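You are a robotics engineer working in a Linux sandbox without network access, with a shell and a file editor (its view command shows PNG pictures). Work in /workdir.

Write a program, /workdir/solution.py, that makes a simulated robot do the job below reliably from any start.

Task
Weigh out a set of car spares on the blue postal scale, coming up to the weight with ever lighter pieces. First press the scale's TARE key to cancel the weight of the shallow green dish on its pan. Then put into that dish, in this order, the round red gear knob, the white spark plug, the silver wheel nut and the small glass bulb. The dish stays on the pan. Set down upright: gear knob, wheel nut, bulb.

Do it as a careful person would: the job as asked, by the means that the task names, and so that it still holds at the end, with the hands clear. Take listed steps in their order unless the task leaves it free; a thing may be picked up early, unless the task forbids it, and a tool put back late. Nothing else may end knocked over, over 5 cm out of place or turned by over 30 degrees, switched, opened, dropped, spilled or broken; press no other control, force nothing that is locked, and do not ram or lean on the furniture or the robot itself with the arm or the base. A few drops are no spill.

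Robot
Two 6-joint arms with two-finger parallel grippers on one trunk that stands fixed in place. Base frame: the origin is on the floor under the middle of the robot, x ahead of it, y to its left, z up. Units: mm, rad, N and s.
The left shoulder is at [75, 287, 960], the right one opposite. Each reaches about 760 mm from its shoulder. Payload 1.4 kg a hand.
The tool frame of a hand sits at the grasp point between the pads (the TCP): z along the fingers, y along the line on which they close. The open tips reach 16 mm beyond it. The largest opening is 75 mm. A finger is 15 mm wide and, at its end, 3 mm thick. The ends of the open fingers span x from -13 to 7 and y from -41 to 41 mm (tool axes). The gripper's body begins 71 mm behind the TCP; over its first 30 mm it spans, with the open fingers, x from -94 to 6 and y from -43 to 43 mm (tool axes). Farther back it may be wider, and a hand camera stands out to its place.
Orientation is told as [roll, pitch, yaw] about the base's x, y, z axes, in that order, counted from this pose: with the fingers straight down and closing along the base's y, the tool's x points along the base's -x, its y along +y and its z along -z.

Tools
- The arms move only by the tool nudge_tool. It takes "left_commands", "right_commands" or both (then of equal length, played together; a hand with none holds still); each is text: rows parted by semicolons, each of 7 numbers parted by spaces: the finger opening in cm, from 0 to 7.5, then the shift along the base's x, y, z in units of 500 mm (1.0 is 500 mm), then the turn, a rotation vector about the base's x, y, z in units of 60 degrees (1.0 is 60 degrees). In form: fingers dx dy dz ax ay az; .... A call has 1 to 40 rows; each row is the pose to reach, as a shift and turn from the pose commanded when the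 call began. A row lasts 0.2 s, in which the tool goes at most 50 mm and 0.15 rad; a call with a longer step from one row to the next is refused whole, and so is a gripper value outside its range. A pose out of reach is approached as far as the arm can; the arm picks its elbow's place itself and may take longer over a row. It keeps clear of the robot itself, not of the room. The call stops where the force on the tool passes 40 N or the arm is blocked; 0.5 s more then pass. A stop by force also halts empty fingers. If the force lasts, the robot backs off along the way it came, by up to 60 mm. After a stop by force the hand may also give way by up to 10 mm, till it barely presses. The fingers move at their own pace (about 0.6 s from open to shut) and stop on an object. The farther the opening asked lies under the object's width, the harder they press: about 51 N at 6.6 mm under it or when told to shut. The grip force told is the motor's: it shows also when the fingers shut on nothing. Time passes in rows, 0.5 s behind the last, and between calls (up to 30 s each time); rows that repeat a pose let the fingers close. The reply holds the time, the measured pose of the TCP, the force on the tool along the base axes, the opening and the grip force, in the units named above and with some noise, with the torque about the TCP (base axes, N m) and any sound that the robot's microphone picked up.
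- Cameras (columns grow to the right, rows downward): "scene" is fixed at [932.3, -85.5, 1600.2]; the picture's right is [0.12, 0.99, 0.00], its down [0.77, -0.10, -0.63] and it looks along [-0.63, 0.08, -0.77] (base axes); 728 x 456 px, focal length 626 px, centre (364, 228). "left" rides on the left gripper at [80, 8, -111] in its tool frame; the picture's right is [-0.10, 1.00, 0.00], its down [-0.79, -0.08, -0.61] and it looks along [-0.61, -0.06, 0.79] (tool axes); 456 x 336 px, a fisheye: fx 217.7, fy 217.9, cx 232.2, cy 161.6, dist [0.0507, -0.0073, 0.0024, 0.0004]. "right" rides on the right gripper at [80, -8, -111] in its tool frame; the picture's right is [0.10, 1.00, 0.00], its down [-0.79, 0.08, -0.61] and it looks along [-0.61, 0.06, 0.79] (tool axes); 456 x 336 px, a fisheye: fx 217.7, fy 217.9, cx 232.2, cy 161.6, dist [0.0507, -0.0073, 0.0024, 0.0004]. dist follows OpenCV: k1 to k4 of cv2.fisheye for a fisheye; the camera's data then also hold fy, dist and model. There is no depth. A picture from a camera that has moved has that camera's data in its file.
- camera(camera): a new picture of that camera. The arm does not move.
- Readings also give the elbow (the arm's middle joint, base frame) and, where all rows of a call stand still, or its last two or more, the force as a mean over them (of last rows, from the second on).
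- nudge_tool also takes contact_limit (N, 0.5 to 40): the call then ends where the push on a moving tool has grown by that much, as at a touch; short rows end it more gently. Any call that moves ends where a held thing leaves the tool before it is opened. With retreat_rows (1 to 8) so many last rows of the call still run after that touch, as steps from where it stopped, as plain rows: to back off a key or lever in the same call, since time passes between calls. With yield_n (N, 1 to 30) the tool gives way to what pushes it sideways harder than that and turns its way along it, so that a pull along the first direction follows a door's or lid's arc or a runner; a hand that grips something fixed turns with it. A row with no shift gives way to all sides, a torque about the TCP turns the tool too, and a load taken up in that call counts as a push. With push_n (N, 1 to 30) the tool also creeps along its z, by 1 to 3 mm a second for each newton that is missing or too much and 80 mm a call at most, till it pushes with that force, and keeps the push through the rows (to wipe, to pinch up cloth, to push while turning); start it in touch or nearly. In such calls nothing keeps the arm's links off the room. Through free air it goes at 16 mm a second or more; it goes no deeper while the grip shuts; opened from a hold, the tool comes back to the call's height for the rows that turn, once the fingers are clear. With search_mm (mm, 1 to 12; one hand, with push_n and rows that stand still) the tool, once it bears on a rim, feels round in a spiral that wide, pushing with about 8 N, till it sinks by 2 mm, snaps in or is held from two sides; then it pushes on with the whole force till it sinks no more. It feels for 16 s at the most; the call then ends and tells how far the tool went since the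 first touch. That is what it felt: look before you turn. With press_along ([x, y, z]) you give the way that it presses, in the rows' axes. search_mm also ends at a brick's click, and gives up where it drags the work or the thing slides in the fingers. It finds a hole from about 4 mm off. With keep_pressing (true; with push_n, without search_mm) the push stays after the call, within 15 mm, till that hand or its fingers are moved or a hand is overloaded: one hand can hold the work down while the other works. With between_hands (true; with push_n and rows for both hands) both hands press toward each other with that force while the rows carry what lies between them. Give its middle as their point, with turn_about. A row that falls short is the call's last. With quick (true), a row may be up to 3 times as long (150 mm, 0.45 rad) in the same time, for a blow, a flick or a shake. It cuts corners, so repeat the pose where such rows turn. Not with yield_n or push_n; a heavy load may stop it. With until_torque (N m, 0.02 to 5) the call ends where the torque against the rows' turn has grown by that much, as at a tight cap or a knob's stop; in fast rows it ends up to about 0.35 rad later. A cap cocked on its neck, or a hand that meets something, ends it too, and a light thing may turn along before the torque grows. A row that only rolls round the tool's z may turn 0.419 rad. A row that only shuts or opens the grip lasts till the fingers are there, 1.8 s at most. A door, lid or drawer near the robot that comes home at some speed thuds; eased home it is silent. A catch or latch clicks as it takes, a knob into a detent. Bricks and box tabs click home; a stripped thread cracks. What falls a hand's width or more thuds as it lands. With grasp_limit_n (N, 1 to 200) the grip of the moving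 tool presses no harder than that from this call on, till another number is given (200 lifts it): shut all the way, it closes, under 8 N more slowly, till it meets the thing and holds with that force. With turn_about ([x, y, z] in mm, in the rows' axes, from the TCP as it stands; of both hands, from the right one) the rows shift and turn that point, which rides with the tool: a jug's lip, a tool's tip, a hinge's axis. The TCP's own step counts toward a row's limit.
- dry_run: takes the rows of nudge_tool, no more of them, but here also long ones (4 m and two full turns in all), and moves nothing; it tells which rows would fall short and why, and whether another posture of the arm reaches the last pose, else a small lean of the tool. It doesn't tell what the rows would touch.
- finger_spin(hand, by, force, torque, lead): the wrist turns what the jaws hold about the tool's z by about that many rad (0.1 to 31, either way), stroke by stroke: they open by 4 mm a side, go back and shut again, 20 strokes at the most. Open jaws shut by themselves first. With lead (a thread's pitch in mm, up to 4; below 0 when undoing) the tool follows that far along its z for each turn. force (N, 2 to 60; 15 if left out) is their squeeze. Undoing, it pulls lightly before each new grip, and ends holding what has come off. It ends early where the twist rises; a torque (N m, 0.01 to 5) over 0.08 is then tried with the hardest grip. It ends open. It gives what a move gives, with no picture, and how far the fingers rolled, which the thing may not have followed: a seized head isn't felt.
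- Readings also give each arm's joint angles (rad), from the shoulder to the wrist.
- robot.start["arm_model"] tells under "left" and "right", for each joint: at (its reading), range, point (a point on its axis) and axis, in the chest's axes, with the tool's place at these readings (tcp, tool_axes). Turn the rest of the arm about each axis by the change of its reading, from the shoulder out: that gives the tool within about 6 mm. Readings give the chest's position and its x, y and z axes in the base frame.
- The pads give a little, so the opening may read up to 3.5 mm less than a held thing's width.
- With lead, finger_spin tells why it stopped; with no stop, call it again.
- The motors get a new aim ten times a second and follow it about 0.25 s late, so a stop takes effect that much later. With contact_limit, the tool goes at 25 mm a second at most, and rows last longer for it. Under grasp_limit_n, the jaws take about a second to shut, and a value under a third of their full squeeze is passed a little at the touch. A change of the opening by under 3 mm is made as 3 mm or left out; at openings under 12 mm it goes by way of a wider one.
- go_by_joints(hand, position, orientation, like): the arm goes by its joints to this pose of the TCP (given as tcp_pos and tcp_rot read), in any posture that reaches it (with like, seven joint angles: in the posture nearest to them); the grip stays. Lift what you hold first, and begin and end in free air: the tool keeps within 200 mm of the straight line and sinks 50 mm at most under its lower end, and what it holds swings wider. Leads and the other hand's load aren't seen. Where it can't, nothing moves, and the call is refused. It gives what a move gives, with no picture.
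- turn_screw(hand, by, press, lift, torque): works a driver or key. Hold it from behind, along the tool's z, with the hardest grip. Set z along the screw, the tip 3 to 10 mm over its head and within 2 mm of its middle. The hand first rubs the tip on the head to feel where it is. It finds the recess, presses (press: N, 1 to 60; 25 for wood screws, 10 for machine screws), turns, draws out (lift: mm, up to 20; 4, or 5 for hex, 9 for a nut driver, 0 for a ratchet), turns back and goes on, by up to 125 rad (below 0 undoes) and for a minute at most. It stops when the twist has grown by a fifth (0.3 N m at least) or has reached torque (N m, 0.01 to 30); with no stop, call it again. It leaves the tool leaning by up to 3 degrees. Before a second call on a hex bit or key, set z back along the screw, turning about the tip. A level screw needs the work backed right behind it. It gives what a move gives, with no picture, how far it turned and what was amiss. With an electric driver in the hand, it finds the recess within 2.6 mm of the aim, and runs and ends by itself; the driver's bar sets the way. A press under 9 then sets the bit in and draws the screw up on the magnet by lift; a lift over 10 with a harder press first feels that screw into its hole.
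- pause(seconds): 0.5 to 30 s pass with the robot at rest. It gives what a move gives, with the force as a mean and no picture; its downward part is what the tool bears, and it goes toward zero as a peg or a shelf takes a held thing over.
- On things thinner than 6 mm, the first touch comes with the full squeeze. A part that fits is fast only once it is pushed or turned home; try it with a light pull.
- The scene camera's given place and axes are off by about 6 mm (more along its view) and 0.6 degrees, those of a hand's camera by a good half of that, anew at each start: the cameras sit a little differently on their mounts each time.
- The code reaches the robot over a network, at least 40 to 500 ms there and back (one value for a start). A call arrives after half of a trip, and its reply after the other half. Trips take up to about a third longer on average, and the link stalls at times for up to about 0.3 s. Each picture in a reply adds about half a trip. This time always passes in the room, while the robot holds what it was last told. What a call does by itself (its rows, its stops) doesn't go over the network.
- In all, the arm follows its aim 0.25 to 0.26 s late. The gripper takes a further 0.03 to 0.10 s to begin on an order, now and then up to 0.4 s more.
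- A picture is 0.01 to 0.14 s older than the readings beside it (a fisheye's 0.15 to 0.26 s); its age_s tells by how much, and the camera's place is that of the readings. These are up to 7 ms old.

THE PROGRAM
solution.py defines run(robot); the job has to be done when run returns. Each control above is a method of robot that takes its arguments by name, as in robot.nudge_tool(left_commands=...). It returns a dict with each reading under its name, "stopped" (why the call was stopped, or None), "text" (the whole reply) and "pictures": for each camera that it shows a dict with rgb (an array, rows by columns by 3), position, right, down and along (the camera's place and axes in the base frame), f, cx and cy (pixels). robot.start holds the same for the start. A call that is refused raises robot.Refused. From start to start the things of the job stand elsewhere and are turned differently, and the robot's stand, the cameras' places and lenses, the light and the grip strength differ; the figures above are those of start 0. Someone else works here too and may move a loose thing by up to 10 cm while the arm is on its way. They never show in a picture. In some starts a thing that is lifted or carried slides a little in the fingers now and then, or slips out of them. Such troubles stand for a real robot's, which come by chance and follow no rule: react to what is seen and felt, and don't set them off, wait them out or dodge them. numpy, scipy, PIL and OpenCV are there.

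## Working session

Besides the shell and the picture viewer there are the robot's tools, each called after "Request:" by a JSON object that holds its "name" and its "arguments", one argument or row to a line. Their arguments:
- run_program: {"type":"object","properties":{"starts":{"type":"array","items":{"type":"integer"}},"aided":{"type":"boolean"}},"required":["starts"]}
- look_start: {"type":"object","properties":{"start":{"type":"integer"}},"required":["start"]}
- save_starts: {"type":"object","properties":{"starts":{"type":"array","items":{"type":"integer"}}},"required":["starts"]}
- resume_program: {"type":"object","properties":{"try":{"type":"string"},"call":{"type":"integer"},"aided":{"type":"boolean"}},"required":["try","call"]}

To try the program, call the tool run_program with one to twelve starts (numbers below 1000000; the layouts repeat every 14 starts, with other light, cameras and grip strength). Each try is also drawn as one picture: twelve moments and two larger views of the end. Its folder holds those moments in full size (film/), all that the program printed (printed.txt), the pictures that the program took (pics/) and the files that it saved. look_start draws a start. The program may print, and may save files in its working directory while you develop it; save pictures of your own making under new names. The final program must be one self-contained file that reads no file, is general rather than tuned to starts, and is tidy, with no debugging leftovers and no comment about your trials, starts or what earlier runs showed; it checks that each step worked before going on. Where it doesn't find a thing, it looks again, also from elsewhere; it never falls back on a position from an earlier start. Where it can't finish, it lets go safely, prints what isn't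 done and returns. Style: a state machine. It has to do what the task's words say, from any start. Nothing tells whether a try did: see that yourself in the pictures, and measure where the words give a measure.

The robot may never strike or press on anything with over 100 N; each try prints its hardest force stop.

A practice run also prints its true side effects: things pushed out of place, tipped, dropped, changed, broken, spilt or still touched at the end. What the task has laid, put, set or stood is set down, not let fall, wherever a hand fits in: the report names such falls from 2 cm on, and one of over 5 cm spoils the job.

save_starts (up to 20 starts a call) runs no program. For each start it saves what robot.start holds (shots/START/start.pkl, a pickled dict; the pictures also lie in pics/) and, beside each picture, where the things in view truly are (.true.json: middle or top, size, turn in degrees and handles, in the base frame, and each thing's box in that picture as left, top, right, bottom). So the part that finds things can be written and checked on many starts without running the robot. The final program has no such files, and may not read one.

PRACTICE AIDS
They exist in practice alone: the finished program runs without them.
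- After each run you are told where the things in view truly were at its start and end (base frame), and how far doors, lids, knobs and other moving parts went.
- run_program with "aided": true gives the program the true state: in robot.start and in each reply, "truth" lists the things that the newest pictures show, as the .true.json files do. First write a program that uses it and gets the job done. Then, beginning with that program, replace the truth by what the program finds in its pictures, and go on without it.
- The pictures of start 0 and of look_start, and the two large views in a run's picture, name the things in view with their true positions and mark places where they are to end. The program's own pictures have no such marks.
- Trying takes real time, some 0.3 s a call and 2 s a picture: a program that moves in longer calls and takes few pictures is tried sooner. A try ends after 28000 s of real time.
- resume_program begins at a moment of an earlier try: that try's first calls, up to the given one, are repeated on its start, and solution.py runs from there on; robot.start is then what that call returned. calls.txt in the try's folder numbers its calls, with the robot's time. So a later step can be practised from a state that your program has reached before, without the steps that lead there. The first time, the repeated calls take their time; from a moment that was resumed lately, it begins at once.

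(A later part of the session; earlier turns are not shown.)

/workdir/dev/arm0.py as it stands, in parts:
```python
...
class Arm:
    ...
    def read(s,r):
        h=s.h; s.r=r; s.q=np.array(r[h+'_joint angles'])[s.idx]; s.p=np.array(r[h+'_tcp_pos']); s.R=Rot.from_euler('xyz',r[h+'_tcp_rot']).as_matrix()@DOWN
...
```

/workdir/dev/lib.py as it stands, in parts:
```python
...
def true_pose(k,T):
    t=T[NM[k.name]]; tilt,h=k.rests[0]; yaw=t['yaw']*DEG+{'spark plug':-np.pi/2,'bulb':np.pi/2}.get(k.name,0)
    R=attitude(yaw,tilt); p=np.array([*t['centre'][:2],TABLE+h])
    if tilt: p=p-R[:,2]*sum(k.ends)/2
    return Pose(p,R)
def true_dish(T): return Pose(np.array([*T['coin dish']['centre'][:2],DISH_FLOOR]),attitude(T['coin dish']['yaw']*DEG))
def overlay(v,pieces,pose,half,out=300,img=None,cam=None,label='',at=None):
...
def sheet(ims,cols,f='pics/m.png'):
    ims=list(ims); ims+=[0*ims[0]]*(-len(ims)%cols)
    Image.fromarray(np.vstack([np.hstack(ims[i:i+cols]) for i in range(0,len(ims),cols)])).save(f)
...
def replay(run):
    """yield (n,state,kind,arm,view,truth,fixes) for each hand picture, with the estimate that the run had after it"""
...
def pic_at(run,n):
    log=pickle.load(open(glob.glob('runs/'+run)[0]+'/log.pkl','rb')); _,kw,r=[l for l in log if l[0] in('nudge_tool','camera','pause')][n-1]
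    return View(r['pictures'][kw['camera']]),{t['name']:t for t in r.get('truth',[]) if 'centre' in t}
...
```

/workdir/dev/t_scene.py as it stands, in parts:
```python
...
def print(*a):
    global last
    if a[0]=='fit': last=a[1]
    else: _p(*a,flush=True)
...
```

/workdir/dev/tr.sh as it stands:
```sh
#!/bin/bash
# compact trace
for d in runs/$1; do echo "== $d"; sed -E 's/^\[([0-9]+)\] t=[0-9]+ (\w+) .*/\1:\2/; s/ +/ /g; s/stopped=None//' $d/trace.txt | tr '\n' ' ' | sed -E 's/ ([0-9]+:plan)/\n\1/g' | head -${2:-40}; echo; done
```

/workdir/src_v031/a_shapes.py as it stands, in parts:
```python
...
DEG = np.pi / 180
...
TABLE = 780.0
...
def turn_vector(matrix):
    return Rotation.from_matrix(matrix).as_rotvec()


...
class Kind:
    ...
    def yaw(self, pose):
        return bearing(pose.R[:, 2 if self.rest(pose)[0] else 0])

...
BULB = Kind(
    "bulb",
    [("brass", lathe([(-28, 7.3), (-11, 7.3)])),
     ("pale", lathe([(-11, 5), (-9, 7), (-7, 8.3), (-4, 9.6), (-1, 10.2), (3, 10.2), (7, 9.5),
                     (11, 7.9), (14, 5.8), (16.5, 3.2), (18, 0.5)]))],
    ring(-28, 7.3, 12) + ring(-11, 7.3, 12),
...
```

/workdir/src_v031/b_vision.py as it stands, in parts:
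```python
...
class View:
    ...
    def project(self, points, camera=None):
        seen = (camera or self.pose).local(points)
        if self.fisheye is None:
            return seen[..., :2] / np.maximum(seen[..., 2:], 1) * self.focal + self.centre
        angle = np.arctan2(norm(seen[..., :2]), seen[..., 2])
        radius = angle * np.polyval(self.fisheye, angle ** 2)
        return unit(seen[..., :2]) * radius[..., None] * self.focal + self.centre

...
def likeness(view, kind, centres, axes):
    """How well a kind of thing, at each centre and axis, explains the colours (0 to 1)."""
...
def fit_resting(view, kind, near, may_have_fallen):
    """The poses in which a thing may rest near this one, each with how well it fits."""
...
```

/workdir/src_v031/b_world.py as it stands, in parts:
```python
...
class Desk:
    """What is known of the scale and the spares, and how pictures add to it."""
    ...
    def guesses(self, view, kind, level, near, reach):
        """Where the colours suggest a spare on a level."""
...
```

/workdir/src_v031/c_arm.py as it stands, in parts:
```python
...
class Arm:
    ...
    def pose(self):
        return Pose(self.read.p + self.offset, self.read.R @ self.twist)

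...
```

View /workdir/pics/m.png

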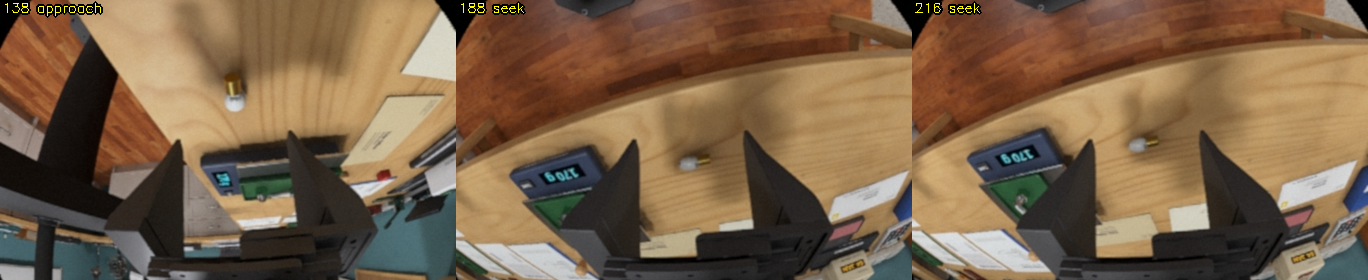

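```bash
cd /workdir && cat src/b_world.py && sed -n 250,490p src/b_vision.py
```

```text
# ---------------------------------------------------------------- what is where

class Desk:
    """What is known of the scale and the spares, and how pictures add to it."""

    def __init__(self):
        self.dish = None
        self.bare = None        # places where the table is free
        self.things = {}        # the pose of each spare that has been found, unless it is held
        self.upset = set()      # the spares that may have fallen, or fallen over
        self.hints = {}         # where to look first for each spare that is missing
        self.misses = []        # (spare, place) where a closer look did not find it
        self.absences = Counter()   # in how many views each has been missed since it was gripped
        self.turns = Counter()  # how often each has been seen turned otherwise than before
        self.overview = None    # the scene camera's last view
        self.taken = {}         # for each spare that was gripped: its pose, and that view, before

    def level_at(self, points):
        """The height of what a thing at each of these places rests on."""
        x, y, _ = np.moveaxis(self.dish.local(points), -1, 0)
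        areas = [(0, 75, 50), (0, 88, 63), (0, 86, 101), (-28, 113, 86)]
        return np.select([(abs(x - middle) < half_x) & (abs(y) < half_y)
                          for middle, half_x, half_y in areas], [DISH_FLOOR, RIM, PAN, DECK], TABLE)

    def at_rest(self, kind, seen):
        """A spare's pose, with the height and the tilt at which it rests there."""
        tilt, height = kind.rest(seen)
        place = np.r_[seen.p[:2], self.level_at(seen.p) + height]
        return Pose(place, attitude(kind.yaw(seen), tilt))

    def in_place(self, kind, pose):
        ends = self.dish.local(pose.place(np.outer(kind.ends, UP)))
        return kind.right_way_up(pose) and (np.abs(ends[:, :2]) < (82, 54)).all()

    def guesses(self, view, kind, level, near, reach):
        """Where the colours suggest a spare on a level."""
        def allowed(points):
            x, y, _ = np.moveaxis(self.dish.local(points), -1, 0)
            return ((self.level_at(points) == level) & (abs(y) < 560)
                    & (x > -210) & (x < (400 if kind in self.upset else 190))
                    & (near is None or norm((points - near)[..., :2]) < reach))

        if level == TABLE and kind is not KNOB:
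            scale = np.any([view.cover(self.dish.place(part)) for part in SCALE], 0)
            view = view.only(np.float32(~scale))
        return search(view, kind, level, allowed)

    def find(self, view, kind, near=None, reach=None):
        """Seek a spare, all over a view or within reach of a place.

        Returns the pose that the view shows and the one at which it must rest, or None.
        """
        known, upset = self.things.get(kind), kind in self.upset
        guesses = [known] if known and view.visible(known.p) else []
        for level in (TABLE, DISH_FLOOR, *LEDGES)[:None if upset else 1 + (kind in self.taken)]:
            guesses += self.guesses(view, kind, level, near, reach)
        best, highest = None, 0.43 if view.fisheye and not upset else 0.39
        if upset and not known:
            # The longer it stays lost, the fainter the likenesses that are followed up.
            highest = max(0.46 - 0.01 * self.absences[kind], 0.43 if view.fisheye else 0.36)
            self.absences[kind] += 1
        for guess in guesses:
            if known and min(known.R[2, 2], guess.R[2, 2]) > 0.8:
                guess = Pose(guess.p, known.R)
            for seen, score in fit_resting(view, kind, guess, upset):
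                height = self.level_at(guess.p) + kind.rest(seen)[1]
                pose = self.at_rest(kind, Pose(view.on_level(view.project(seen.p), height), seen.R))
                score += self.credit(kind, Pose(guess.p, pose.R))
                if score > highest:
                    best, highest = (seen, pose), score
        print("fit", round(highest, 2) if best else None)
        return best

    def credit(self, kind, pose):
        """How much all that was seen before speaks for a spare being at this pose."""
        known, credit = self.things.get(kind), -0.05 * (self.level_at(pose.p) in LEDGES)
        if not known:
            return credit - 0.03 * sum(other is kind and norm(place - pose.p) < 25
                                       for other, place in self.misses)
        # Where views disagree on how it is turned, the one that is the surest wins in the end.
        turned = 0.04 * (1 + self.turns[kind]) * (pose.R[:, 2] @ known.R[:, 2] < 0.9)
        return credit + 0.08 - max(turned, 0.12 * ramp(norm(pose.p - known.p), 15, 45))

    def lose(self, kind):
        """Take note that a spare is not where it was thought to be."""
        self.hints[kind], self.turns[kind] = self.things.pop(kind).p, 0
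        self.misses.append((kind, self.hints[kind]))

    def take(self, kind):
        """Take note that a spare has been gripped; returns where it was."""
        self.taken[kind] = self.things[kind], self.overview
        self.turns[kind] = self.absences[kind] = 0
        return self.things.pop(kind)

    def narrowed(self, view, kind):
        """For a spare that got lost: the view of its old place and of what has changed since."""
        if kind in self.things or kind not in self.taken:
            return view
        pose, earlier = self.taken[kind]
        mask = view.changes(earlier)
        mask[view.cover(self.dish.place(DISPLAY[1]), 6)] = 0
        old_place = view.cover(pose.place(kind.points), 6)
        mask = np.where(old_place, np.maximum(view.maps["metal"], mask / 2), mask)
        view = view.only(mask)
        view.maps["metal"] = mask
        return view

    def survey(self, view):
        """Bring what is known up to date by a view of the whole desk."""
        dish = locate_dish(view)
        if dish and (self.dish is None or norm(dish.p - self.dish.p) > 12):
            self.dish = dish
        if self.dish is None:
            return
        x, y = grid(np.arange(-170, 71, 40), np.arange(-360, 361, 60))
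        spots = self.dish.place(np.c_[x, y, np.full(len(x), TABLE - DISH_FLOOR)])
        all_round = spots[:, None] + lathe([(0, 25), (0, 50)], 12)
        self.bare = spots[np.all((view.look_up("ground", all_round, 0) > 0.5)
                                 & (self.level_at(all_round) == TABLE), 1)]
        self.overview = view
        for kind in (KNOB, PLUG, BULB, NUT):
            sighting, known = self.find(self.narrowed(view, kind), kind), self.things.get(kind)
            if sighting:
                seen, pose = sighting
                view.hide(kind, seen, 2)
                # What a hand's camera has seen from close by is the more exact.
                if (not known or norm(pose.p - known.p) > 15 + kind.berth
                        or kind.right_way_up(known) and not kind.right_way_up(pose)):
                    self.things[kind] = pose
    shift = offsets[5:-5][peak] + np.clip(shift, -0.5, 0.5)
    near_edge = pixels[:, None] + normals[:, None] * (shift[:, None] + [-2, 0, 2])[..., None]
    valid = (sample(view.free, near_edge).min(1) > 0.9) & (np.abs(shift) < reach + 0.2)
    return shift, ramp(top, 0.1, 0.4) * valid


def fit_sighting(view, seen, poses, covariance, range_error):
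    """Fit a state x, with this prior covariance, whose poses(x) are those of camera and body,
    to the pose at which the view shows the body. Returns the state and its covariance."""
    def misfit(x):
        camera, body = poses(x)
        shown = view.pose.times(camera.inverse()).times(body)
        stretch = norm(seen.p - view.pose.p) / norm(shown.p - view.pose.p) - 1
        return np.r_[(view.project(seen.p) - view.project(shown.p)) / 0.6, stretch / range_error,
                     turn_vector(seen.R @ shown.R.T)[2] / (2 * DEG)]

    state = np.zeros(len(covariance))
    for _ in range(3):
        slopes = np.transpose([misfit(state) - misfit(state + 1e-3 * e)
                               for e in np.eye(len(state))]) / 1e-3
        gain = covariance @ slopes.T @ np.linalg.inv(slopes @ covariance @ slopes.T + np.eye(4))
        state = gain @ (misfit(state) + slopes @ state)
    return state, covariance - gain @ slopes @ covariance


def fit_outline(view, pieces, poses, covariance, reaches, start):
    """Likewise fit the state to the body's outline, seeking edges within ever fewer pixels.

    Also returns the share of the visible outline that was found.
    """
    size = len(covariance)
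    spread = np.linalg.cholesky(covariance + 1e-12 * np.eye(size))
    colours = np.array([colour for colour, _ in pieces])
    state = np.linalg.solve(spread, start)

    def pixels_at(x, points):
        camera, body = poses(spread @ x)
        return view.project(body.place(points), camera)

    def pixel_slopes(points):
        return np.stack([pixels_at(state + 0.01 * e, points) - pixels_at(state, points)
                         for e in np.eye(size)], -1) / 0.01

    for reach in reaches:
        camera, body = poses(spread @ state)
        points, normals, piece = outline(view, camera, pieces, body)
        pixels = pixels_at(state, points)
        shift, clarity = find_edges(view, pixels, normals, colours[piece], reach)
        if clarity.sum() < 5:
            return np.zeros(size), covariance, 0.0
        # Blur makes each piece look a little fatter or thinner, which is fitted along.
        slopes = np.c_[np.einsum("nk,nks->ns", normals, pixel_slopes(points)),
                       0.4 * np.eye(len(pieces))[piece]]
        prior = np.r_[state, np.zeros(len(pieces))]
        noise, step = max(0.35, reach / 5), np.zeros(len(prior))
        for leeway in (4, 3, 2, 2, 1.5, 1.5):
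            misfit = shift - slopes @ step
            weight = clarity / (1 + (misfit / (leeway * noise)) ** 2) / noise ** 2
            weight *= min(1.0, 30 / clarity.sum())
            information = np.eye(len(prior)) + slopes.T @ (slopes * weight[:, None])
            step = np.linalg.solve(information, slopes.T @ (weight * shift) - prior)
        state += step[:size]
        in_view = sample(view.free, pixels) > 0.9
        share = np.sum(clarity * (np.abs(misfit) < 1)) / max(in_view.sum(), 0.2 * len(in_view))
    return spread @ state, spread @ np.linalg.inv(information)[:size, :size] @ spread.T, share


def refine(view, pieces, pose, spreads, reaches=(6, 4, 3, 2, 1.5, 1.5)):
    """Fit a body's pose, given how far it may shift and turn along and about each axis."""
    def poses(x):
        return view.pose, Pose(pose.p + x[:3], turn(x[3:]) @ pose.R)

    covariance = np.diag(np.square(spreads))
    state, _, share = fit_outline(view, pieces, poses, covariance, reaches, np.zeros(6))
    return poses(state)[1], share


def edge_directions(view):
    """For each pixel: the doubled direction across its edge, scaled by the edge's clarity,
    and a credit where the pixel is hidden."""
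    down, right = np.gradient(cv2.GaussianBlur(np.log(view.rgb + 20), (0, 0), 0.5), axis=(0, 1))
    tensor = np.dstack([part.mean(2) for part in (right ** 2 - down ** 2, 2 * right * down,
                                                  right ** 2 + down ** 2)])
    tensor = cv2.GaussianBlur(tensor, (0, 0), 0.5)
    size = np.sqrt(tensor[..., 2]) + 1e-6
    scale = view.free / size / (cv2.dilate(size, np.ones((3, 3))) + 0.02)
    return np.dstack([tensor[..., :2] * scale[..., None], 0.25 * (1 - view.free)])


def edge_score(directions, pixels, normals):
    """How well the picture's edges at these pixels run across the normals, weighted by length."""
    angle, weight = 2 * bearing(normals), norm(normals) / norm(normals).sum()
    wanted = np.c_[np.cos(angle) * weight, np.sin(angle) * weight, weight]
    return np.einsum("...nk,nk->...", sample(directions, pixels), wanted)


def foot_score(view, directions, knob):
    """Above zero if the knob's foot shows against its ball as it would in this pose, else below."""
    if knob.local(view.pose.p)[2] > KNOB.ends[0]:
        return 0.0
    rim = view.project(knob.place(lathe([(KNOB.ends[0], 10.4)], 36)))
    normals = unit((np.roll(rim, 1, 0) - np.roll(rim, -1, 0))[:, ::-1] * [1, -1])
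    inner = np.argsort(norm(rim - view.project(knob.p)))[:14]
    return max(edge_score(directions, (rim + shift * normals)[inner], normals[inner])
               for shift in (-1, 0, 1)) - 0.35


def fit_knob(view, ball):
    """Fit the knob, standing and fallen every way; returns the poses with their scores."""
    region = view.cover(ball + lathe([(-42, 18), (-18, 42), (18, 42), (42, 18)], 8)) * view.free
    red = cv2.morphologyEx(view.maps["red"], cv2.MORPH_CLOSE, np.ones((7, 7))) * region
    directions, fits = edge_directions(view), []
    for tilt, _ in KNOB.rests:
        for R in attitude(np.arange(0, 360 if tilt else 1, 15) * DEG, tilt):
            pose, share = refine(view, KNOB.pieces, Pose(ball, R), [10] * 3 + [0.06] * 3)
            shape = region * np.any([view.cover(pose.place(p), 0) for _, p in KNOB.pieces], 0)
            overlap = np.minimum(shape, red).sum() / (np.maximum(shape, red).sum() + 1)
            askew = abs(tilt_of(pose.R[:, 2]) - tilt)
            score = share * overlap + 0.3 * (foot_score(view, directions, pose) - askew)
            if tilt:
                R, score = attitude(bearing(pose.R[:, 2]), tilt), score - 0.06 - 0.025 * tilt
            fits.append((Pose(pose.p, R), score))
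    return fits


def match(view, kind, poses, reach, step):
    """Slide each pose about in the picture; returns the best and its score.

    What counts is that its edges run like the picture's, that the nut's base is plain, and
    in part that the colours are right: shiny things take theirs from all round.
    """
    directions = edge_directions(view)
    starts, ends, *faces = dashes(kind.creases)
    shifts = np.transpose(grid(*[np.arange(-reach, reach + 0.01, step)] * 2))
    best = (None, -1.0)
    for pose in poses:
        shown = np.any(np.sum((pose.local(view.pose.p) - starts) * faces, -1) > 0, 0)
        a, b = (view.project(pose.place(points[shown])) for points in (starts, ends))
        pixels, normals = (a + b) / 2, (b - a)[:, ::-1] * [1, -1]
        if kind is not NUT:
            rim, outward, _ = outline(view, view.pose, kind.pieces, pose)
            pixels = np.vstack([pixels, view.project(pose.place(rim))])
            normals = np.vstack([normals, 1.5 * outward])
        scores = edge_score(directions, pixels + shifts[:, None], normals)
        if kind is NUT and (facing := unit(pose.p - view.pose.p) @ pose.R[:, 2]) > 0:
            base = view.project(pose.place(lathe([(-9, 4), (-9, 7)], 12))) + shifts[:, None]
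            marks = norm(sample(directions, base)[..., :2]) ** 2 + 0.3 * sample(view.maps["pale"], base)
            scores -= facing * (marks.mean(1) - 0.14)
        tops = np.argsort(-scores)[:40]
        centres = view.pose.p + norm(pose.p - view.pose.p) * view.rays(
            view.project(pose.p) + shifts[tops])
        scores = scores[tops] + 0.25 * likeness(view, kind, centres, pose.R[:, 2])
        if scores.max() > best[1]:
            best = (Pose(centres[scores.argmax()], pose.R), scores.max())
    return best


def match_thing(view, kind, near, yaws, rolls=(0,), within=9):
    """Fit a plug, nut or bulb within some mm of a pose, turned and rolled by about these angles."""
    def variants(pose, turns, rolls, stretches):
        return [Pose(view.pose.p + (pose.p - view.pose.p) * stretch,
                     attitude(yaw * DEG) @ pose.R @ attitude(roll * DEG))
                for yaw, roll, stretch in product(turns, rolls, stretches)]

    pose, reach = near, within * view.focal[0] / max(100, norm(near.p - view.pose.p))
    for *changes, reach, step in ((yaws, rolls, (0.94, 1, 1.06), reach, 1),
                                  ((-6, -3, 0, 3, 6), [0], (0.97, 1, 1.03), 2, 0.5),
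                                  ((-1.5, 0, 1.5), [0], (0.98, 1, 1.02), 1, 0.25)):
        pose, score = match(view, kind, variants(pose, *changes), reach, step)
    return pose, score


def fit_resting(view, kind, near, may_have_fallen):
    """The poses in which a thing may rest near this one, each with how well it fits."""
    if kind is KNOB:
        return fit_knob(view, near.p)
    if kind is not NUT:
        return [match_thing(view, kind, near, range(-16, 17, 4), (0, 30)[:1 + may_have_fallen])]
    stands = NUT.right_way_up(near)
    fits = [match_thing(view, NUT, near if stands else Pose(near.p, np.eye(3)), range(-24, 25, 12))]
    if may_have_fallen:
        lying = Pose(near.p, attitude(NUT.yaw(near), 90 * DEG))
        fits += [match_thing(view, NUT, lying, yaws, (0, 30), 14)
                 for yaws in (range(-15, 16, 15), range(30, 331, 15))]
    return fits


def fit_dish(view, dish, poses, covariance):
    """Fit a state, as in fit_sighting, to the outlines of the dish and the display."""
    starts = [np.zeros(len(covariance)),
              fit_sighting(view, aim_at_green(view, dish), poses, covariance, 0.1)[0]]
    fits = [fit_outline(view, [DISH], poses, covariance, (24, 16, 10, 6, 4, 3), x) for x in starts]
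    return fit_outline(view, [DISH, DISPLAY], poses, covariance, (3, 1.5, 1.5),
                       max(fits, key=lambda fit: fit[2])[0])


def find_fingertip(view, point):
    """The pixel at which a dark finger ends against a light ground near this point, or None."""
    corner = view.project(point).astype(int) - 16
    patch = view.rgb[corner[1]:corner[1] + 34, corner[0]:corner[0] + 32].max(2)
    patch = cv2.resize(patch, None, fx=4, fy=4, interpolation=cv2.INTER_CUBIC)
    dark, light = np.percentile(patch[-12:], 12), np.median(patch[:80])
    _, labels = cv2.connectedComponents((patch < (dark + light) / 2).astype(np.uint8))
    finger = np.bincount(labels[-1], labels[-1] > 0).argmax()
    rows, columns = np.nonzero(labels == finger)
    end, neck = rows < rows.min() + 8, rows < rows.min() + 24
    if not finger or light - dark < 50 or rows.min() < 8 or not 14 < np.ptp(columns[neck]) < 48:
        return None
    return corner + np.array([columns[end].mean(), rows.min() - 0.5]) / 4 - 0.375


def locate_dish(view):
    """The dish's pose by the scene camera, or None."""
    guess = search_dish(view, lambda p: 200 < p[0] < 800 and abs(p[1]) < 500)
    if guess is None:
        return None
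    dish, share = refine(view, [DISH], guess, [20, 20, 20, 0, 0, 0.1])
    return Pose(view.on_level(view.project(dish.p), DISH_FLOOR), dish.R) if share > 0.5 else None


def aim_at_green(view, dish):
    """The dish, swung about the camera onto the green patch that lies nearest to it."""
    expected = view.cover(dish.place(DISH[1]), 0) & (view.free > 0)
    _, patches = cv2.connectedComponents((view.maps["green"] > 0.5).astype(np.uint8))
    nearby = patches[view.cover(dish.place(DISH[1]), 30) & (view.free > 0)]
    if not nearby.any() or not expected.any():
        return dish
    green = (patches == np.bincount(nearby, nearby > 0).argmax()) & (view.free > 0)
    swing = turn(np.cross(*(unit(view.rays(np.argwhere(mask)[:, ::-1]).mean(0))
                            for mask in (expected, green))))
    return Pose(view.pose.p + swing @ (dish.p - view.pose.p), swing @ dish.R)


def read_display(view, dish):
    """How long the lit text on the display is (mm), or None if the display is hidden."""
    x, y = np.meshgrid(np.arange(-125.0, -108), np.arange(-16.0, 68))
    points = dish.place(np.stack([x, y, np.full(x.shape, DECK - DISH_FLOOR)], -1))
    lit = np.flatnonzero(view.look_up("lit", points, 0).max(1) > 0.5)
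    return int(np.ptp(lit)) if len(lit) and view.visible(points).mean() > 0.9 else None
```

```bash
cd /workdir && sed -n 1,250p src/b_vision.py
```

```text
# ---------------------------------------------------------------- pictures

def sample(image, pixels):
    """Values of an image at fractional pixels; zero outside it."""
    flat = np.clip(pixels, -9, 9999).reshape(-1, 2).astype(np.float32)
    rows = np.resize(flat, (len(flat) // 1024 + 1, 1024, 2))
    values = cv2.remap(image, rows, None, cv2.INTER_LINEAR)
    return values.reshape(-1, *image.shape[2:])[:len(flat)].reshape(
        pixels.shape[:-1] + image.shape[2:])


def colour_maps(rgb):
    """How much each pixel looks like each material, from 0 to 1."""
    smooth = cv2.GaussianBlur(rgb, (0, 0), 0.6) + 5
    red, green, blue = np.log(smooth).transpose(2, 0, 1)
    a, b = red - green, green - blue
    woody = (a > 0.1) & (a < 0.36) & (b > 0.2) & (b < 0.55) & (red > 4.5)
    wood_a, wood_b = (np.median(a[woody]), np.median(b[woody])) if woody.any() else (0.23, 0.36)
    warmth = (a + b) / (wood_a + wood_b)
    wood_light = np.percentile(green[woody], 40) if woody.any() else 5.0
    dent = cv2.morphologyEx(red, cv2.MORPH_BLACKHAT, np.ones((7, 7), np.uint8))
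    maps = {
        "green": ramp(-a, 0.06, 0.2) * ramp(b, -0.02, 0.08),
        "red": ramp(a - b, 0.12, 0.35) * ramp(a, 0.4, 0.7),
        "brass": ramp(b - wood_b, 0.15, 0.45) * ramp(a - b, 0.0, -0.2),
        "dark": ramp(red - wood_light, -0.9, -1.7),
        "lit": ramp(blue - red, 0.08, 0.2) * ramp(green - wood_light, -0.5, -0.1),
    }
    maps["pale"] = ramp(warmth, 0.75, 0.45) * (1 - maps["green"])
    maps["white"] = maps["pale"] * ramp(blue - wood_light, -1.0, -0.5)
    maps["metal"] = np.maximum(maps["pale"], ramp(dent, 0.25, 0.7)) * (1 - maps["red"])
    maps["ground"] = np.maximum(maps["green"], ramp(warmth, 0.4, 0.7) * ramp(a - wood_a, 0.3, 0.17)
                                * ramp(b - wood_b, 0.4, 0.2))
    return {name: m.astype(np.float32) for name, m in maps.items()}


class View:
    """A picture, with its camera's pose and lens."""

    def __init__(self, picture):
        self.rgb = picture["rgb"].astype(np.float32)
        axes = np.array([picture["right"], picture["down"], picture["along"]]).T
        self.pose = Pose(np.array(picture["position"], float),
                         Rotation.from_matrix(axes).as_matrix())
        self.focal = np.array([picture["f"], picture.get("fy", picture["f"])])
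        self.centre = np.array([picture["cx"], picture["cy"]])
        self.fisheye = None
        self.free = np.zeros(self.rgb.shape[:2], np.float32)
        self.free[2:-2, 2:-2] = 1
        if picture.get("model") == "fisheye":
            self.fisheye = [*picture["dist"][::-1], 1.0]
            rows, columns = np.indices(self.free.shape)
            self.free[np.hypot(columns - self.centre[0], rows - self.centre[1]) > 225] = 0
        self.maps = colour_maps(self.rgb)

    def project(self, points, camera=None):
        seen = (camera or self.pose).local(points)
        if self.fisheye is None:
            return seen[..., :2] / np.maximum(seen[..., 2:], 1) * self.focal + self.centre
        angle = np.arctan2(norm(seen[..., :2]), seen[..., 2])
        radius = angle * np.polyval(self.fisheye, angle ** 2)
        return unit(seen[..., :2]) * radius[..., None] * self.focal + self.centre

    def rays(self, pixels):
        flat = (np.asarray(pixels, float) - self.centre) / self.focal
        radius = norm(flat)
        angle = np.arctan(radius)
        for _ in range(0 if self.fisheye is None else 8):
            angle = radius / np.polyval(self.fisheye, angle ** 2)
        seen = np.concatenate([unit(flat) * np.sin(angle)[..., None], np.cos(angle)[..., None]], -1)
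        return seen @ self.pose.R.T

    def on_level(self, pixels, height):
        rays = self.rays(pixels)
        return self.pose.p + rays * (height - self.pose.p[2]) / np.minimum(rays[..., 2:], -0.02)

    def look_up(self, colour, points, hidden):
        """How much the points have a colour, with a stand-in for those that are hidden."""
        pixels = self.project(points)
        return np.where(sample(self.free, pixels) > 0.9, sample(self.maps[colour], pixels), hidden)

    def visible(self, points):
        return sample(self.free, self.project(points)) > 0.9

    def cover(self, points, margin=2):
        """Mask of the pixels that a convex body hides."""
        mask = np.zeros(self.free.shape, np.uint8)
        corners = np.clip(self.project(points), -2000, 2000).round().astype(np.int32)
        cv2.fillConvexPoly(mask, cv2.convexHull(corners), 1)
        return cv2.dilate(mask, np.ones((2 * margin + 1,) * 2, np.uint8)) > 0

    def hide(self, kind, pose, margin):
        for _, points in kind.pieces:
            self.free[self.cover(pose.place(points), margin)] = 0

    def changes(self, earlier):
        """How much each pixel has changed since an earlier view of this camera, from 0 to 1."""
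        change = cv2.GaussianBlur(np.log(self.rgb + 30) - np.log(earlier.rgb + 30), (0, 0), 0.7)
        shade = cv2.GaussianBlur(np.clip(change, -0.15, 0.15), (0, 0), 8)
        return ramp(cv2.morphologyEx(norm(change - shade), cv2.MORPH_CLOSE, np.ones((5, 5))), 0.1, 0.25)

    def only(self, mask):
        """This view, with all that lies outside the mask taken for the ground."""
        view = copy(self)
        view.maps = {colour: values * mask for colour, values in self.maps.items()}
        view.maps["ground"] += 1 - mask
        return view


# ---------------------------------------------------------------- finding things

def likeness(view, kind, centres, axes):
    """How well a kind of thing, at each centre and axis, explains the colours (0 to 1)."""
    distance = norm(centres - view.pose.p)[:, None]
    ray = (centres - view.pose.p) / distance
    across = unit(np.cross(axes, ray) + 1e-6)
    along = np.cross(ray, across)
    margin = 2 + 2 * distance / view.focal[0]
    inside, outside = [], []
    for z, radius, colour in kind.probes:
        middle = centres + z * axes
        inside.append(np.mean([view.look_up(colour, middle + k * radius * across, 0.5)
                               for k in (-0.25, 0, 0.25)], 0))
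        outside += [middle + k * (radius + margin) * across for k in (-1, 1)]
    for sign, (z, radius) in ((-1, kind.balls[0]), (1, kind.balls[-1])):
        outside += [centres + z * axes + (radius + margin) * (
            sign * np.cos(a) * along + np.sin(a) * across) for a in np.arange(-2, 3) * 30 * DEG]
    clear = view.look_up("ground", np.array(outside), 0.75)
    return (0.7 * np.mean(inside, 0) + 0.3 * np.min(inside, 0)) * clear.mean(0) ** 2


def search(view, kind, level, allowed):
    """The few likeliest poses, by colour, of a thing that rests on a level."""
    if kind is KNOB:
        return search_knob(view, level, allowed)
    tilt, height = kind.rests[0]
    z_key, _, colour = min(kind.probes, key=lambda probe: abs(probe[0] - (kind is NUT) * 14))
    step = 1 if view.fisheye is None else 2
    pixels = np.argwhere((view.maps[colour] * view.free)[::step, ::step] > 0.5)[:, ::-1] * step
    spots = view.on_level(pixels, level + height + z_key * np.cos(tilt))
    spots = spots[allowed(spots)]
    spots = spots[np.unique((spots[:, :2] // 3) @ [4096, 1], return_index=True)[1]]
    round_about = spots[:, None] + 26 * attitude(np.arange(8) * np.pi / 4)[:, :, 0]
    spots = spots[view.look_up("ground", round_about, 0.5).mean(1) > 0.3]
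    if not len(spots):
        return []
    index, yaws = grid(np.arange(len(spots)), np.arange(0, 360 if tilt else 1, 10) * DEG)
    axes = attitude(yaws, tilt)[:, :, 2]
    centres = spots[index] - z_key * axes
    scores, found = likeness(view, kind, centres, axes), []
    least = max(0.15, (0.6 if view.fisheye else 0.4) * scores.max())
    while scores.max() > least and len(found) < (3 if view.fisheye else 6):
        top = scores.argmax()
        nearby = (norm(centres - centres[top]) < 18) & (axes @ axes[top] > 0.5)
        alike = ramp(scores / scores[top], 0.85, 1) * nearby
        found.append(Pose(alike @ centres / alike.sum(), attitude(bearing(alike @ axes), tilt)))
        scores[nearby] = 0
    return found


def search_knob(view, level, allowed):
    """The likely places of the knob's ball: red patches of a size that suits this level."""
    red = cv2.morphologyEx((view.maps["red"] > 0.3).astype(np.uint8), cv2.MORPH_OPEN,
                           np.ones((3, 3), np.uint8))
    found = []
    for contour in cv2.findContours(red, cv2.RETR_EXTERNAL, cv2.CHAIN_APPROX_NONE)[0]:
        if len(contour) > 30:
            patch = cv2.drawContours(np.zeros_like(red), [contour], 0, 1, cv2.FILLED)
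            depth = cv2.distanceTransform(patch, cv2.DIST_L2, 5)
            pixel = np.argwhere(depth > 0.7 * depth.max()).mean(0)[::-1]
            distance = view.focal[0] * np.sqrt(1500 / patch.sum())
            ball = view.pose.p + view.rays(pixel) * distance
            resting = view.on_level(pixel, level + 27)
            if abs(ball[2] - resting[2]) < 14 + 0.16 * distance and allowed(resting):
                found.append(Pose(ball if view.fisheye else resting, np.eye(3)))
    return found


def search_dish(view, allowed):
    """A first guess of the dish's pose: the green patch that is most like its rim."""
    green = cv2.morphologyEx((view.maps["green"] > 0.5).astype(np.uint8), cv2.MORPH_OPEN,
                             np.ones((5, 5), np.uint8))
    best, least = None, 60.0
    for contour in cv2.findContours(green, cv2.RETR_EXTERNAL, cv2.CHAIN_APPROX_NONE)[0]:
        rim = view.on_level(contour[:, 0], DISH_FLOOR + 5)[:, :2].astype(np.float32)
        centre, size, angle = cv2.minAreaRect(rim)
        middle = np.array([*centre, DISH_FLOOR])
        misfit = abs(max(size) - 172) + abs(min(size) - 122)
        if misfit < least and allowed(middle):
            yaw = (angle + 90 * (size[1] > size[0])) * DEG
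            yaw += np.pi * (abs(wrap(yaw - bearing(middle))) > np.pi / 2)
            best, least = Pose(middle, attitude(yaw)), misfit
    return best


# ---------------------------------------------------------------- fitting outlines

def outline(view, camera, pieces, pose):
    """Points on a body's outline (in its own frame), their outward pixel normals and pieces."""
    middle = unit(np.vstack([pose.place(p) for _, p in pieces]).mean(0) - camera.p)
    facing = Pose(camera.p, attitude(bearing(middle), np.arccos(middle[2])))

    def flatten(points):
        seen = facing.local(pose.place(points))
        return (300 * seen[:, :2] / np.maximum(seen[:, 2:], 1)).astype(np.float32)

    loops = [p[cv2.convexHull(flatten(p), returnPoints=False)[:, 0]] for _, p in pieces]
    hulls = [flatten(loop) for loop in loops]
    found = []
    for k, loop in enumerate(loops):
        loop = np.vstack([loop, loop[:1]])
        pixels = view.project(pose.place(loop), camera)
        run = np.r_[0, np.cumsum(norm(np.diff(pixels, axis=0)) + 1e-6)]
        marks = np.arange(0.01, run[-1] - 0.02, max(1.5, run[-1] / 150))
        points, ahead = (np.stack([np.interp(at, run, column) for column in loop.T], 1)
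                         for at in (marks, marks + 0.01))
        tangent = unit(view.project(pose.place(ahead), camera)
                       - view.project(pose.place(points), camera))
        bare = [all(cv2.pointPolygonTest(hull, point, True) < -1.5
                    for j, hull in enumerate(hulls) if j != k)
                for point in flatten(points).tolist()]
        found.append(np.c_[points, tangent[:, 1], -tangent[:, 0], np.full(len(points), k)][bare])
    found = np.vstack(found)
    return found[:, :3], found[:, 3:5], found[:, 5].astype(int)


def find_edges(view, pixels, normals, colours, reach):
    """How far along each normal the body ends (px), and how clearly (0 to 1)."""
    offsets = np.arange(-reach - 3, reach + 3.1, 0.5)
    lines = pixels[:, None] + normals[:, None] * offsets[:, None]
    if reach > 2:
        body = np.zeros(lines.shape[:2], np.float32)
        for colour in set(colours):
            body[colours == colour] = sample(view.maps[colour], lines[colours == colour])
    else:
        rgb = sample(view.rgb, lines)
        behind = rgb[:, -3:].mean(1, keepdims=True)
        change = rgb - behind
        shade = np.sum(change * unit(behind), -1, keepdims=True)
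        body = norm(change - 0.8 * shade * unit(behind)) / 30
    taps = np.arange(-5, 6) * 0.5
    kernel = -taps * np.exp(-taps ** 2 / 1.6)
    fall = cv2.filter2D(body, -1, kernel[None] / kernel[:5].sum())[:, 5:-5]
    favoured = fall[:, 1:-1] * (1 - 0.3 * (offsets[6:-6] / reach) ** 2)
    rows, peak = np.arange(len(fall)), favoured.argmax(1) + 1
    before, top, after = (fall[rows, peak + k] for k in (-1, 0, 1))
    shift = 0.25 * (before - after) / np.minimum(before - 2 * top + after, -1e-6)
    shift = offsets[5:-5][peak] + np.clip(shift, -0.5, 0.5)
```

```bash
cd /workdir && cat dev/lib.py | head -120; cat dev/t15.py; cat dev/hook.py
```

```text
import sys,pickle,json,time,glob,os
exec(''.join(open(f).read() for f in sorted(glob.glob('/workdir/src/[a-e]_*.py'))))
from PIL import Image
np.set_printoptions(suppress=True,linewidth=200,precision=1)
NM={'gear knob':'gear knob','spark plug':'spark plug','wheel nut':'wheel nut','bulb':'tail lamp bulb'}
def tr(n):
    d=json.load(open(f'shots/{n}/pics/000_scene.true.json'))
    d=d if isinstance(d,list) else d['things']
    return {t['name']:t for t in d if 'centre' in t}
def true_pose(k,T):
    t=T[NM[k.name]]; tilt,h=k.rests[0]; yaw=t['yaw']*DEG+{'spark plug':-np.pi/2,'bulb':np.pi/2}.get(k.name,0)
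    R=attitude(yaw,tilt); p=np.array([*t['centre'][:2],TABLE+h])
    if tilt: p=p-R[:,2]*sum(k.ends)/2
    return Pose(p,R)
def true_dish(T): return Pose(np.array([*T['coin dish']['centre'][:2],DISH_FLOOR]),attitude(T['coin dish']['yaw']*DEG))
def overlay(v,pieces,pose,half,out=300,img=None,cam=None,label='',at=None):
    cam=cam or v.pose
    c=v.project(pose.p if at is None else at,cam); z=out/(2*half)
    M=np.array([[z,0,out/2-z*c[0]],[0,z,out/2-z*c[1]]])
    im=cv2.warpAffine((v.rgb if img is None else np.dstack([img*255]*3)).astype(np.uint8),M,(out,out),flags=cv2.INTER_CUBIC)
    if pieces:
        P,N,K=outline(v,cam,pieces,pose); uv=v.project(pose.place(P),cam)
        s,cl=find_edges(v,uv,N,np.array([c for c,_ in pieces])[K],1.5)
        for (a,b),ss,cc in zip(uv@M[:,:2].T+M[:,2],s,cl):
            if 1<=a<out-1 and 1<=b<out-1: im[int(b):int(b)+2,int(a):int(a)+2]=(0,255,255) if cc>.5 and abs(ss)<1 else (255,0,255)
    cv2.putText(im,label,(2,12),0,0.42,(0,0,0),3);cv2.putText(im,label,(2,12),0,0.42,(255,255,0),1)
    return im
def sheet(ims,cols,f='pics/m.png'):
    ims=list(ims); ims+=[0*ims[0]]*(-len(ims)%cols)
    Image.fromarray(np.vstack([np.hstack(ims[i:i+cols]) for i in range(0,len(ims),cols)])).save(f)
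class Fake:
    def __init__(s,st): s.start=st; s.pic=None
    def camera(s,camera): return s.pic
def replay(run):
    """yield (n,state,kind,arm,view,truth,fixes) for each hand picture, with the estimate that the run had after it"""
    log=pickle.load(open(run+'/log.pkl','rb')); F=Fake(log[0][2]); arms={s:Arm(F,s) for s in('left','right')}; n=0; st={'name':'','kind':''}
    for i,(name,kw,r) in enumerate(log):
        if name in('nudge_tool','camera','pause'): n+=1
        if name=='state': st=kw
        if name=='nudge_tool': [a.take(r) for a in arms.values()]
        if name=='camera' and kw['camera']!='scene':
            a=arms[kw['camera']]; fx=[]
            for l in log[i+1:]:
                if l[0]!='fix': break
                fx.append(l[1])
            if fx: a.offset,a.twist=fx[-1]['offset'],turn(fx[-1]['twist'])
            F.pic=r
            yield n,st['name'],st['kind'],a,a.look(),{t['name']:t for t in r.get('truth',[]) if 'centre' in t},fx
import builtins
def cached(pat='*'):
    for f in sorted(sum((glob.glob(f'cache/{p}.pkl') for p in pat.split(',')),[])):
        yield from pickle.load(open(f,'rb'))
def view_of(c):
    v=View(c['pic']); v.pose=Pose(*c['cam']); v.free=c['free'].astype(np.float32); return v
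def pic_at(run,n):
    log=pickle.load(open(glob.glob('runs/'+run)[0]+'/log.pkl','rb')); _,kw,r=[l for l in log if l[0] in('nudge_tool','camera','pause')][n-1]
    return View(r['pictures'][kw['camera']]),{t['name']:t for t in r.get('truth',[]) if 'centre' in t}
def creased(v,kind,pose,half,out=300,at=None,label=''):
    im=overlay(v,None,pose,half,out,at=at,label=label); c=v.project(pose.p if at is None else at); z=out/(2*half)
    s,e,*faces=dashes(kind.creases); shown=np.any(np.sum((pose.local(v.pose.p)-s)*faces,-1)>0,0)
    for a,b in (v.project(pose.place(((s+e)/2)[shown]))-c)*z+out/2:
        if 1<=a<out-1 and 1<=b<out-1: im[int(b):int(b)+2,int(a):int(a)+2]=(0,255,255)
    return im
exec(open('dev/lib.py').read())
run,a,b,kind='027*start10',243,261,BULB
v0,T0=pic_at(run,a); v,T=pic_at(run,b)
D=Desk(); D.taken={k:None for k in SPARES}; D.things={k:D.things.get(k) for k in []}
D.dish=locate_dish(v0); D.overview=v0; D.taken={}; D.things[kind]=D.find(v0,kind)[1]; D.take(kind); D.upset.add(kind)
nv=D.narrowed(v,kind); G=D.guesses(nv,kind,TABLE,None,None)
for g in G: print(g.p,kind.yaw(g)/DEG,[round(float(s),2) for _,s in fit_resting(nv,kind,g,True)],[round(float(s),2) for _,s in fit_resting(v,kind,g,True)])
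tp=true_pose(kind,T); print(tp.p,kind.yaw(tp)/DEG)
scale=np.any([v.cover(D.dish.place(p)) for p in SCALE],0)
sheet([overlay(v0,None,tp,40),overlay(v,None,tp,40)]+[overlay(v,None,tp,40,img=m) for m in (nv.maps['metal'],nv.maps['brass']*~scale,nv.maps['pale']*~scale)],5)


# ======== DEV HOOK
import pickle as _pk, traceback as _tb, time as _tm
import builtins as _bi
_txt=open('trace.txt','w')
def _pr(*a): _bi.print(*a,file=_txt,flush=True)
def print(*a):
    _pr(*a)
    if len(a)==1: _bi.print(*a)
class _Spy:
    def __init__(s,r): s.r=r; s.start=r.start; s.Refused=r.Refused; s.log=[('start',{},r.start)]; s.job=None; s.t=0
    def __getattr__(s,n):
        def f(**kw):
            r=getattr(s.r,n)(**kw); s.log.append((n,kw,r)); s.t=r.get('t',s.t)
            if n=='nudge_tool':
                ex=[l for l in r['text'].split('\n') if any(w in l for w in ('sound','reach','click','thud','heard'))]
                if r['stopped'] or ex: _pr(f'   {[e[:100] for e in ex] or str()}')
            return r
        return f
_fo=fit_outline
def fit_outline(*a,**k):
    global _share
    r=_fo(*a,**k); _share=r[2]; return r
_fix=Arm.fix
def _fix2(self,view,known,*a):
    res=_fix(self,view,known,*a); S=self.robot
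    S.log.append(('fix',dict(side=self.side,ok=res is not None,share=_share,pose=((res or known).p,(res or known).R),cam=(view.pose.p,view.pose.R),hand=(self.pose.p,self.pose.R),offset=self.offset,twist=turn_vector(self.twist),sd=np.sqrt(np.diag(self.doubt)),kind=S.job.kind and S.job.kind.name,dish=known is S.job.desk.dish),None)); S.nfix=getattr(S,'nfix',0)
    return res
def _ang(R):
    h=bearing(R[:,1])-np.pi/2; z=attitude(h).T@R[:,2]
    return f"h{wrap(h)/DEG:.0f} l{np.arctan2(z[0],-z[2])/DEG:.0f}"+(f" r{np.arcsin(R[2,1])/DEG:.0f}" if abs(R[2,1])>.02 else '')
def _wrap(name):
    f=getattr(Job,name)
    def g(self):
        S=self.robot; _pr(f'[{sum(l[0] in ("nudge_tool","camera","pause") for l in S.log)}] t={S.t:.0f} {name} {self.kind.name if self.kind else ""}')
        S.log.append(('state',dict(name=name,kind=self.kind and self.kind.name),None))
        r=f(self)
        if (name=='plan' and r.__name__=='approach') or name=='aim':
            s=self.setting; _pr(f'    {s.grip.arm.side[0]} '+(f'{_ang(self.grip_pose().R)} o{s.grip.opening:.0f} {self.desk.things[self.kind].p.round()}' if name=='plan' else '')+f'>{_ang(s.hand.R)} c{s.grip.cost:.0f}/{s.cost:.0f} at {self.desk.dish.local(s.hand.place(s.grip.held.p)).round()}')
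        S.log.append(('things',{k.name:(p.p,p.R) for k,p in self.desk.things.items()},None))
        return r
    g.__name__=name; setattr(Job,name,g)
def run(robot):
    Arm.fix=_fix2
    for n in STATES:
        if hasattr(Job,n) and not hasattr(getattr(Job,n),'_w'): _wrap(n); getattr(Job,n)._w=1
    S=_Spy(robot)
    try:
        S.job=Job(S); S.job.run()
    except Exception: _tb.print_exc()
    finally: _pk.dump(S.log,open('log.pkl','wb'))
STATES='survey seek tare plan approach descend close aim carry set_down inspect recover review finish'.split()
```

```bash
cd /workdir && cat > dev/t16.py <<'E'
exec(open('dev/lib.py').read())
run=glob.glob('runs/031*start49')[0]
ims=[]
for n,st,kn,a,v,T,fx in replay(run):
    if n not in (138,188): continue
    D=Desk(); T0=pic_at('031*start49',1)[1] or T
    D.dish=true_dish(T if 'coin dish' in T else T0); tp=true_pose(BULB,T if 'tail lamp bulb' in T else T0)
    print(n,'true',tp.p,BULB.yaw(tp)/DEG,'cam',v.pose.p, 'px',v.project(tp.p),'offset',a.offset,turn_vector(a.twist)/DEG)
    G=D.guesses(v,BULB,TABLE,tp.p,170)
    for g in [tp]+G:
        (p,s),=fit_resting(v,BULB,g,False); print('  ',g.p,BULB.yaw(g)/DEG,'->',p.p,round(BULB.yaw(p)/DEG),round(s,2), likeness(v,BULB,p.p[None],p.R[:,2]))
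        ims.append(overlay(v,BULB.pieces,p,45,220,at=tp.p))
    ims+=[overlay(v,None,tp,45,220,img=v.maps[m]) for m in('brass','pale','ground')]
sheet(ims,6)
E
python3 dev/t16.py; dev/tr.sh '031*start49' 400 | grep -n "bulb" | head -20
```

```text
138 true [510.5 190.  790.5] -96.00000000000004 cam [525.4 354.8 917. ] px [239.5  72.4] offset [-6.7 -7.7  7.7] [-2.  -4.9  3.5]
   [510.5 190.  790.5] -96.00000000000004 -> [502.5 179.1 792.9] -105 0.23 [0.1]
   [498.3 147.5 790.5] -100.0 -> [499.7 160.2 802.4] -106 0.49 [0.7]
188 true [510.5 190.  790.5] -96.00000000000004 cam [ 309.5  241.7 1029.2] px [241.9 158.7] offset [-6.7 -7.7  7.7] [-2.  -4.9  3.5]
   [510.5 190.  790.5] -96.00000000000004 -> [505.2 180.9 800.9] -90 0.64 [0.7]
   [511.4 178.7 790.5] -86.17801565923327 -> [506.6 180.2 799.6] -90 0.65 [0.7]
10:136:plan  l h-95 l38 o50 [511. 192. 790.]>h0 l37 c7/9 at [-5. 24. 10.] 136:approach fit None approach: the bulb is not where it was 138:recover 139:survey fit 0.96 fit 0.7 fit 0.65 fit 0.67
11:141:plan  l h-95 l38 o50 [511. 192. 790.]>h0 l37 c7/9 at [-5. 24. 10.] 141:approach fit None approach: the bulb is not where it was 143:recover 144:survey fit 0.96 fit 0.7 fit 0.62 fit 0.67
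12:146:plan  l h-95 l37 o50 [511. 192. 790.]>h0 l37 c7/9 at [-5. 24. 10.] 146:approach fit None approach: the bulb is not where it was 148:recover 149:survey fit 0.96 fit 0.71 fit 0.59 fit 0.66
13:151:plan  l h-96 l38 o50 [511. 192. 790.]>h0 l37 c7/9 at [-5. 24. 10.] 151:approach fit None approach: the bulb is not where it was 153:recover 154:survey fit 0.96 fit 0.7 fit 0.56 fit 0.67
14:156:plan  l h-95 l38 o50 [511. 191. 790.]>h0 l37 c7/9 at [-5. 24. 10.] 156:approach fit None approach: the bulb is not where it was 158:recover 159:survey fit 0.95 fit 0.71 fit 0.53 fit 0.66
15:161:plan  l h-95 l38 o50 [511. 192. 790.]>h0 l37 c7/9 at [-5. 24. 10.] 161:approach fit None approach: the bulb is not where it was 163:recover 164:survey fit 0.96 fit 0.7 fit 0.5 fit 0.66
16:166:plan  l h-95 l37 o50 [511. 192. 790.]>h0 l37 c7/9 at [-5. 24. 10.] 166:approach fit None approach: the bulb is not where it was 168:recover 169:survey fit 0.96 fit 0.7 fit 0.47 fit 0.66
17:171:plan  l h-95 l38 o50 [511. 192. 790.]>h0 l37 c7/9 at [-5. 24. 10.] 171:approach fit None approach: the bulb is not where it was 173:recover 174:survey fit 0.96 fit 0.7 fit 0.44 fit 0.66
18:176:plan  l h-95 l38 o50 [511. 191. 790.]>h0 l37 c7/9 at [-5. 24. 10.] 176:approach fit None approach: the bulb is not where it was 178:recover 179:survey fit 0.96 fit 0.7 fit 0.41 fit 0.67
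19:181:plan  l h-95 l37 o50 [511. 192. 790.]>h0 l37 c7/9 at [-5. 24. 10.] 181:approach fit None approach: the bulb is not where it was 183:recover 184:survey fit 0.96 fit 0.7 fit None fit 0.66
34:242:plan 242:seek Giving up: too many tries to find the bulb 242:finish Not done: bulb 
```

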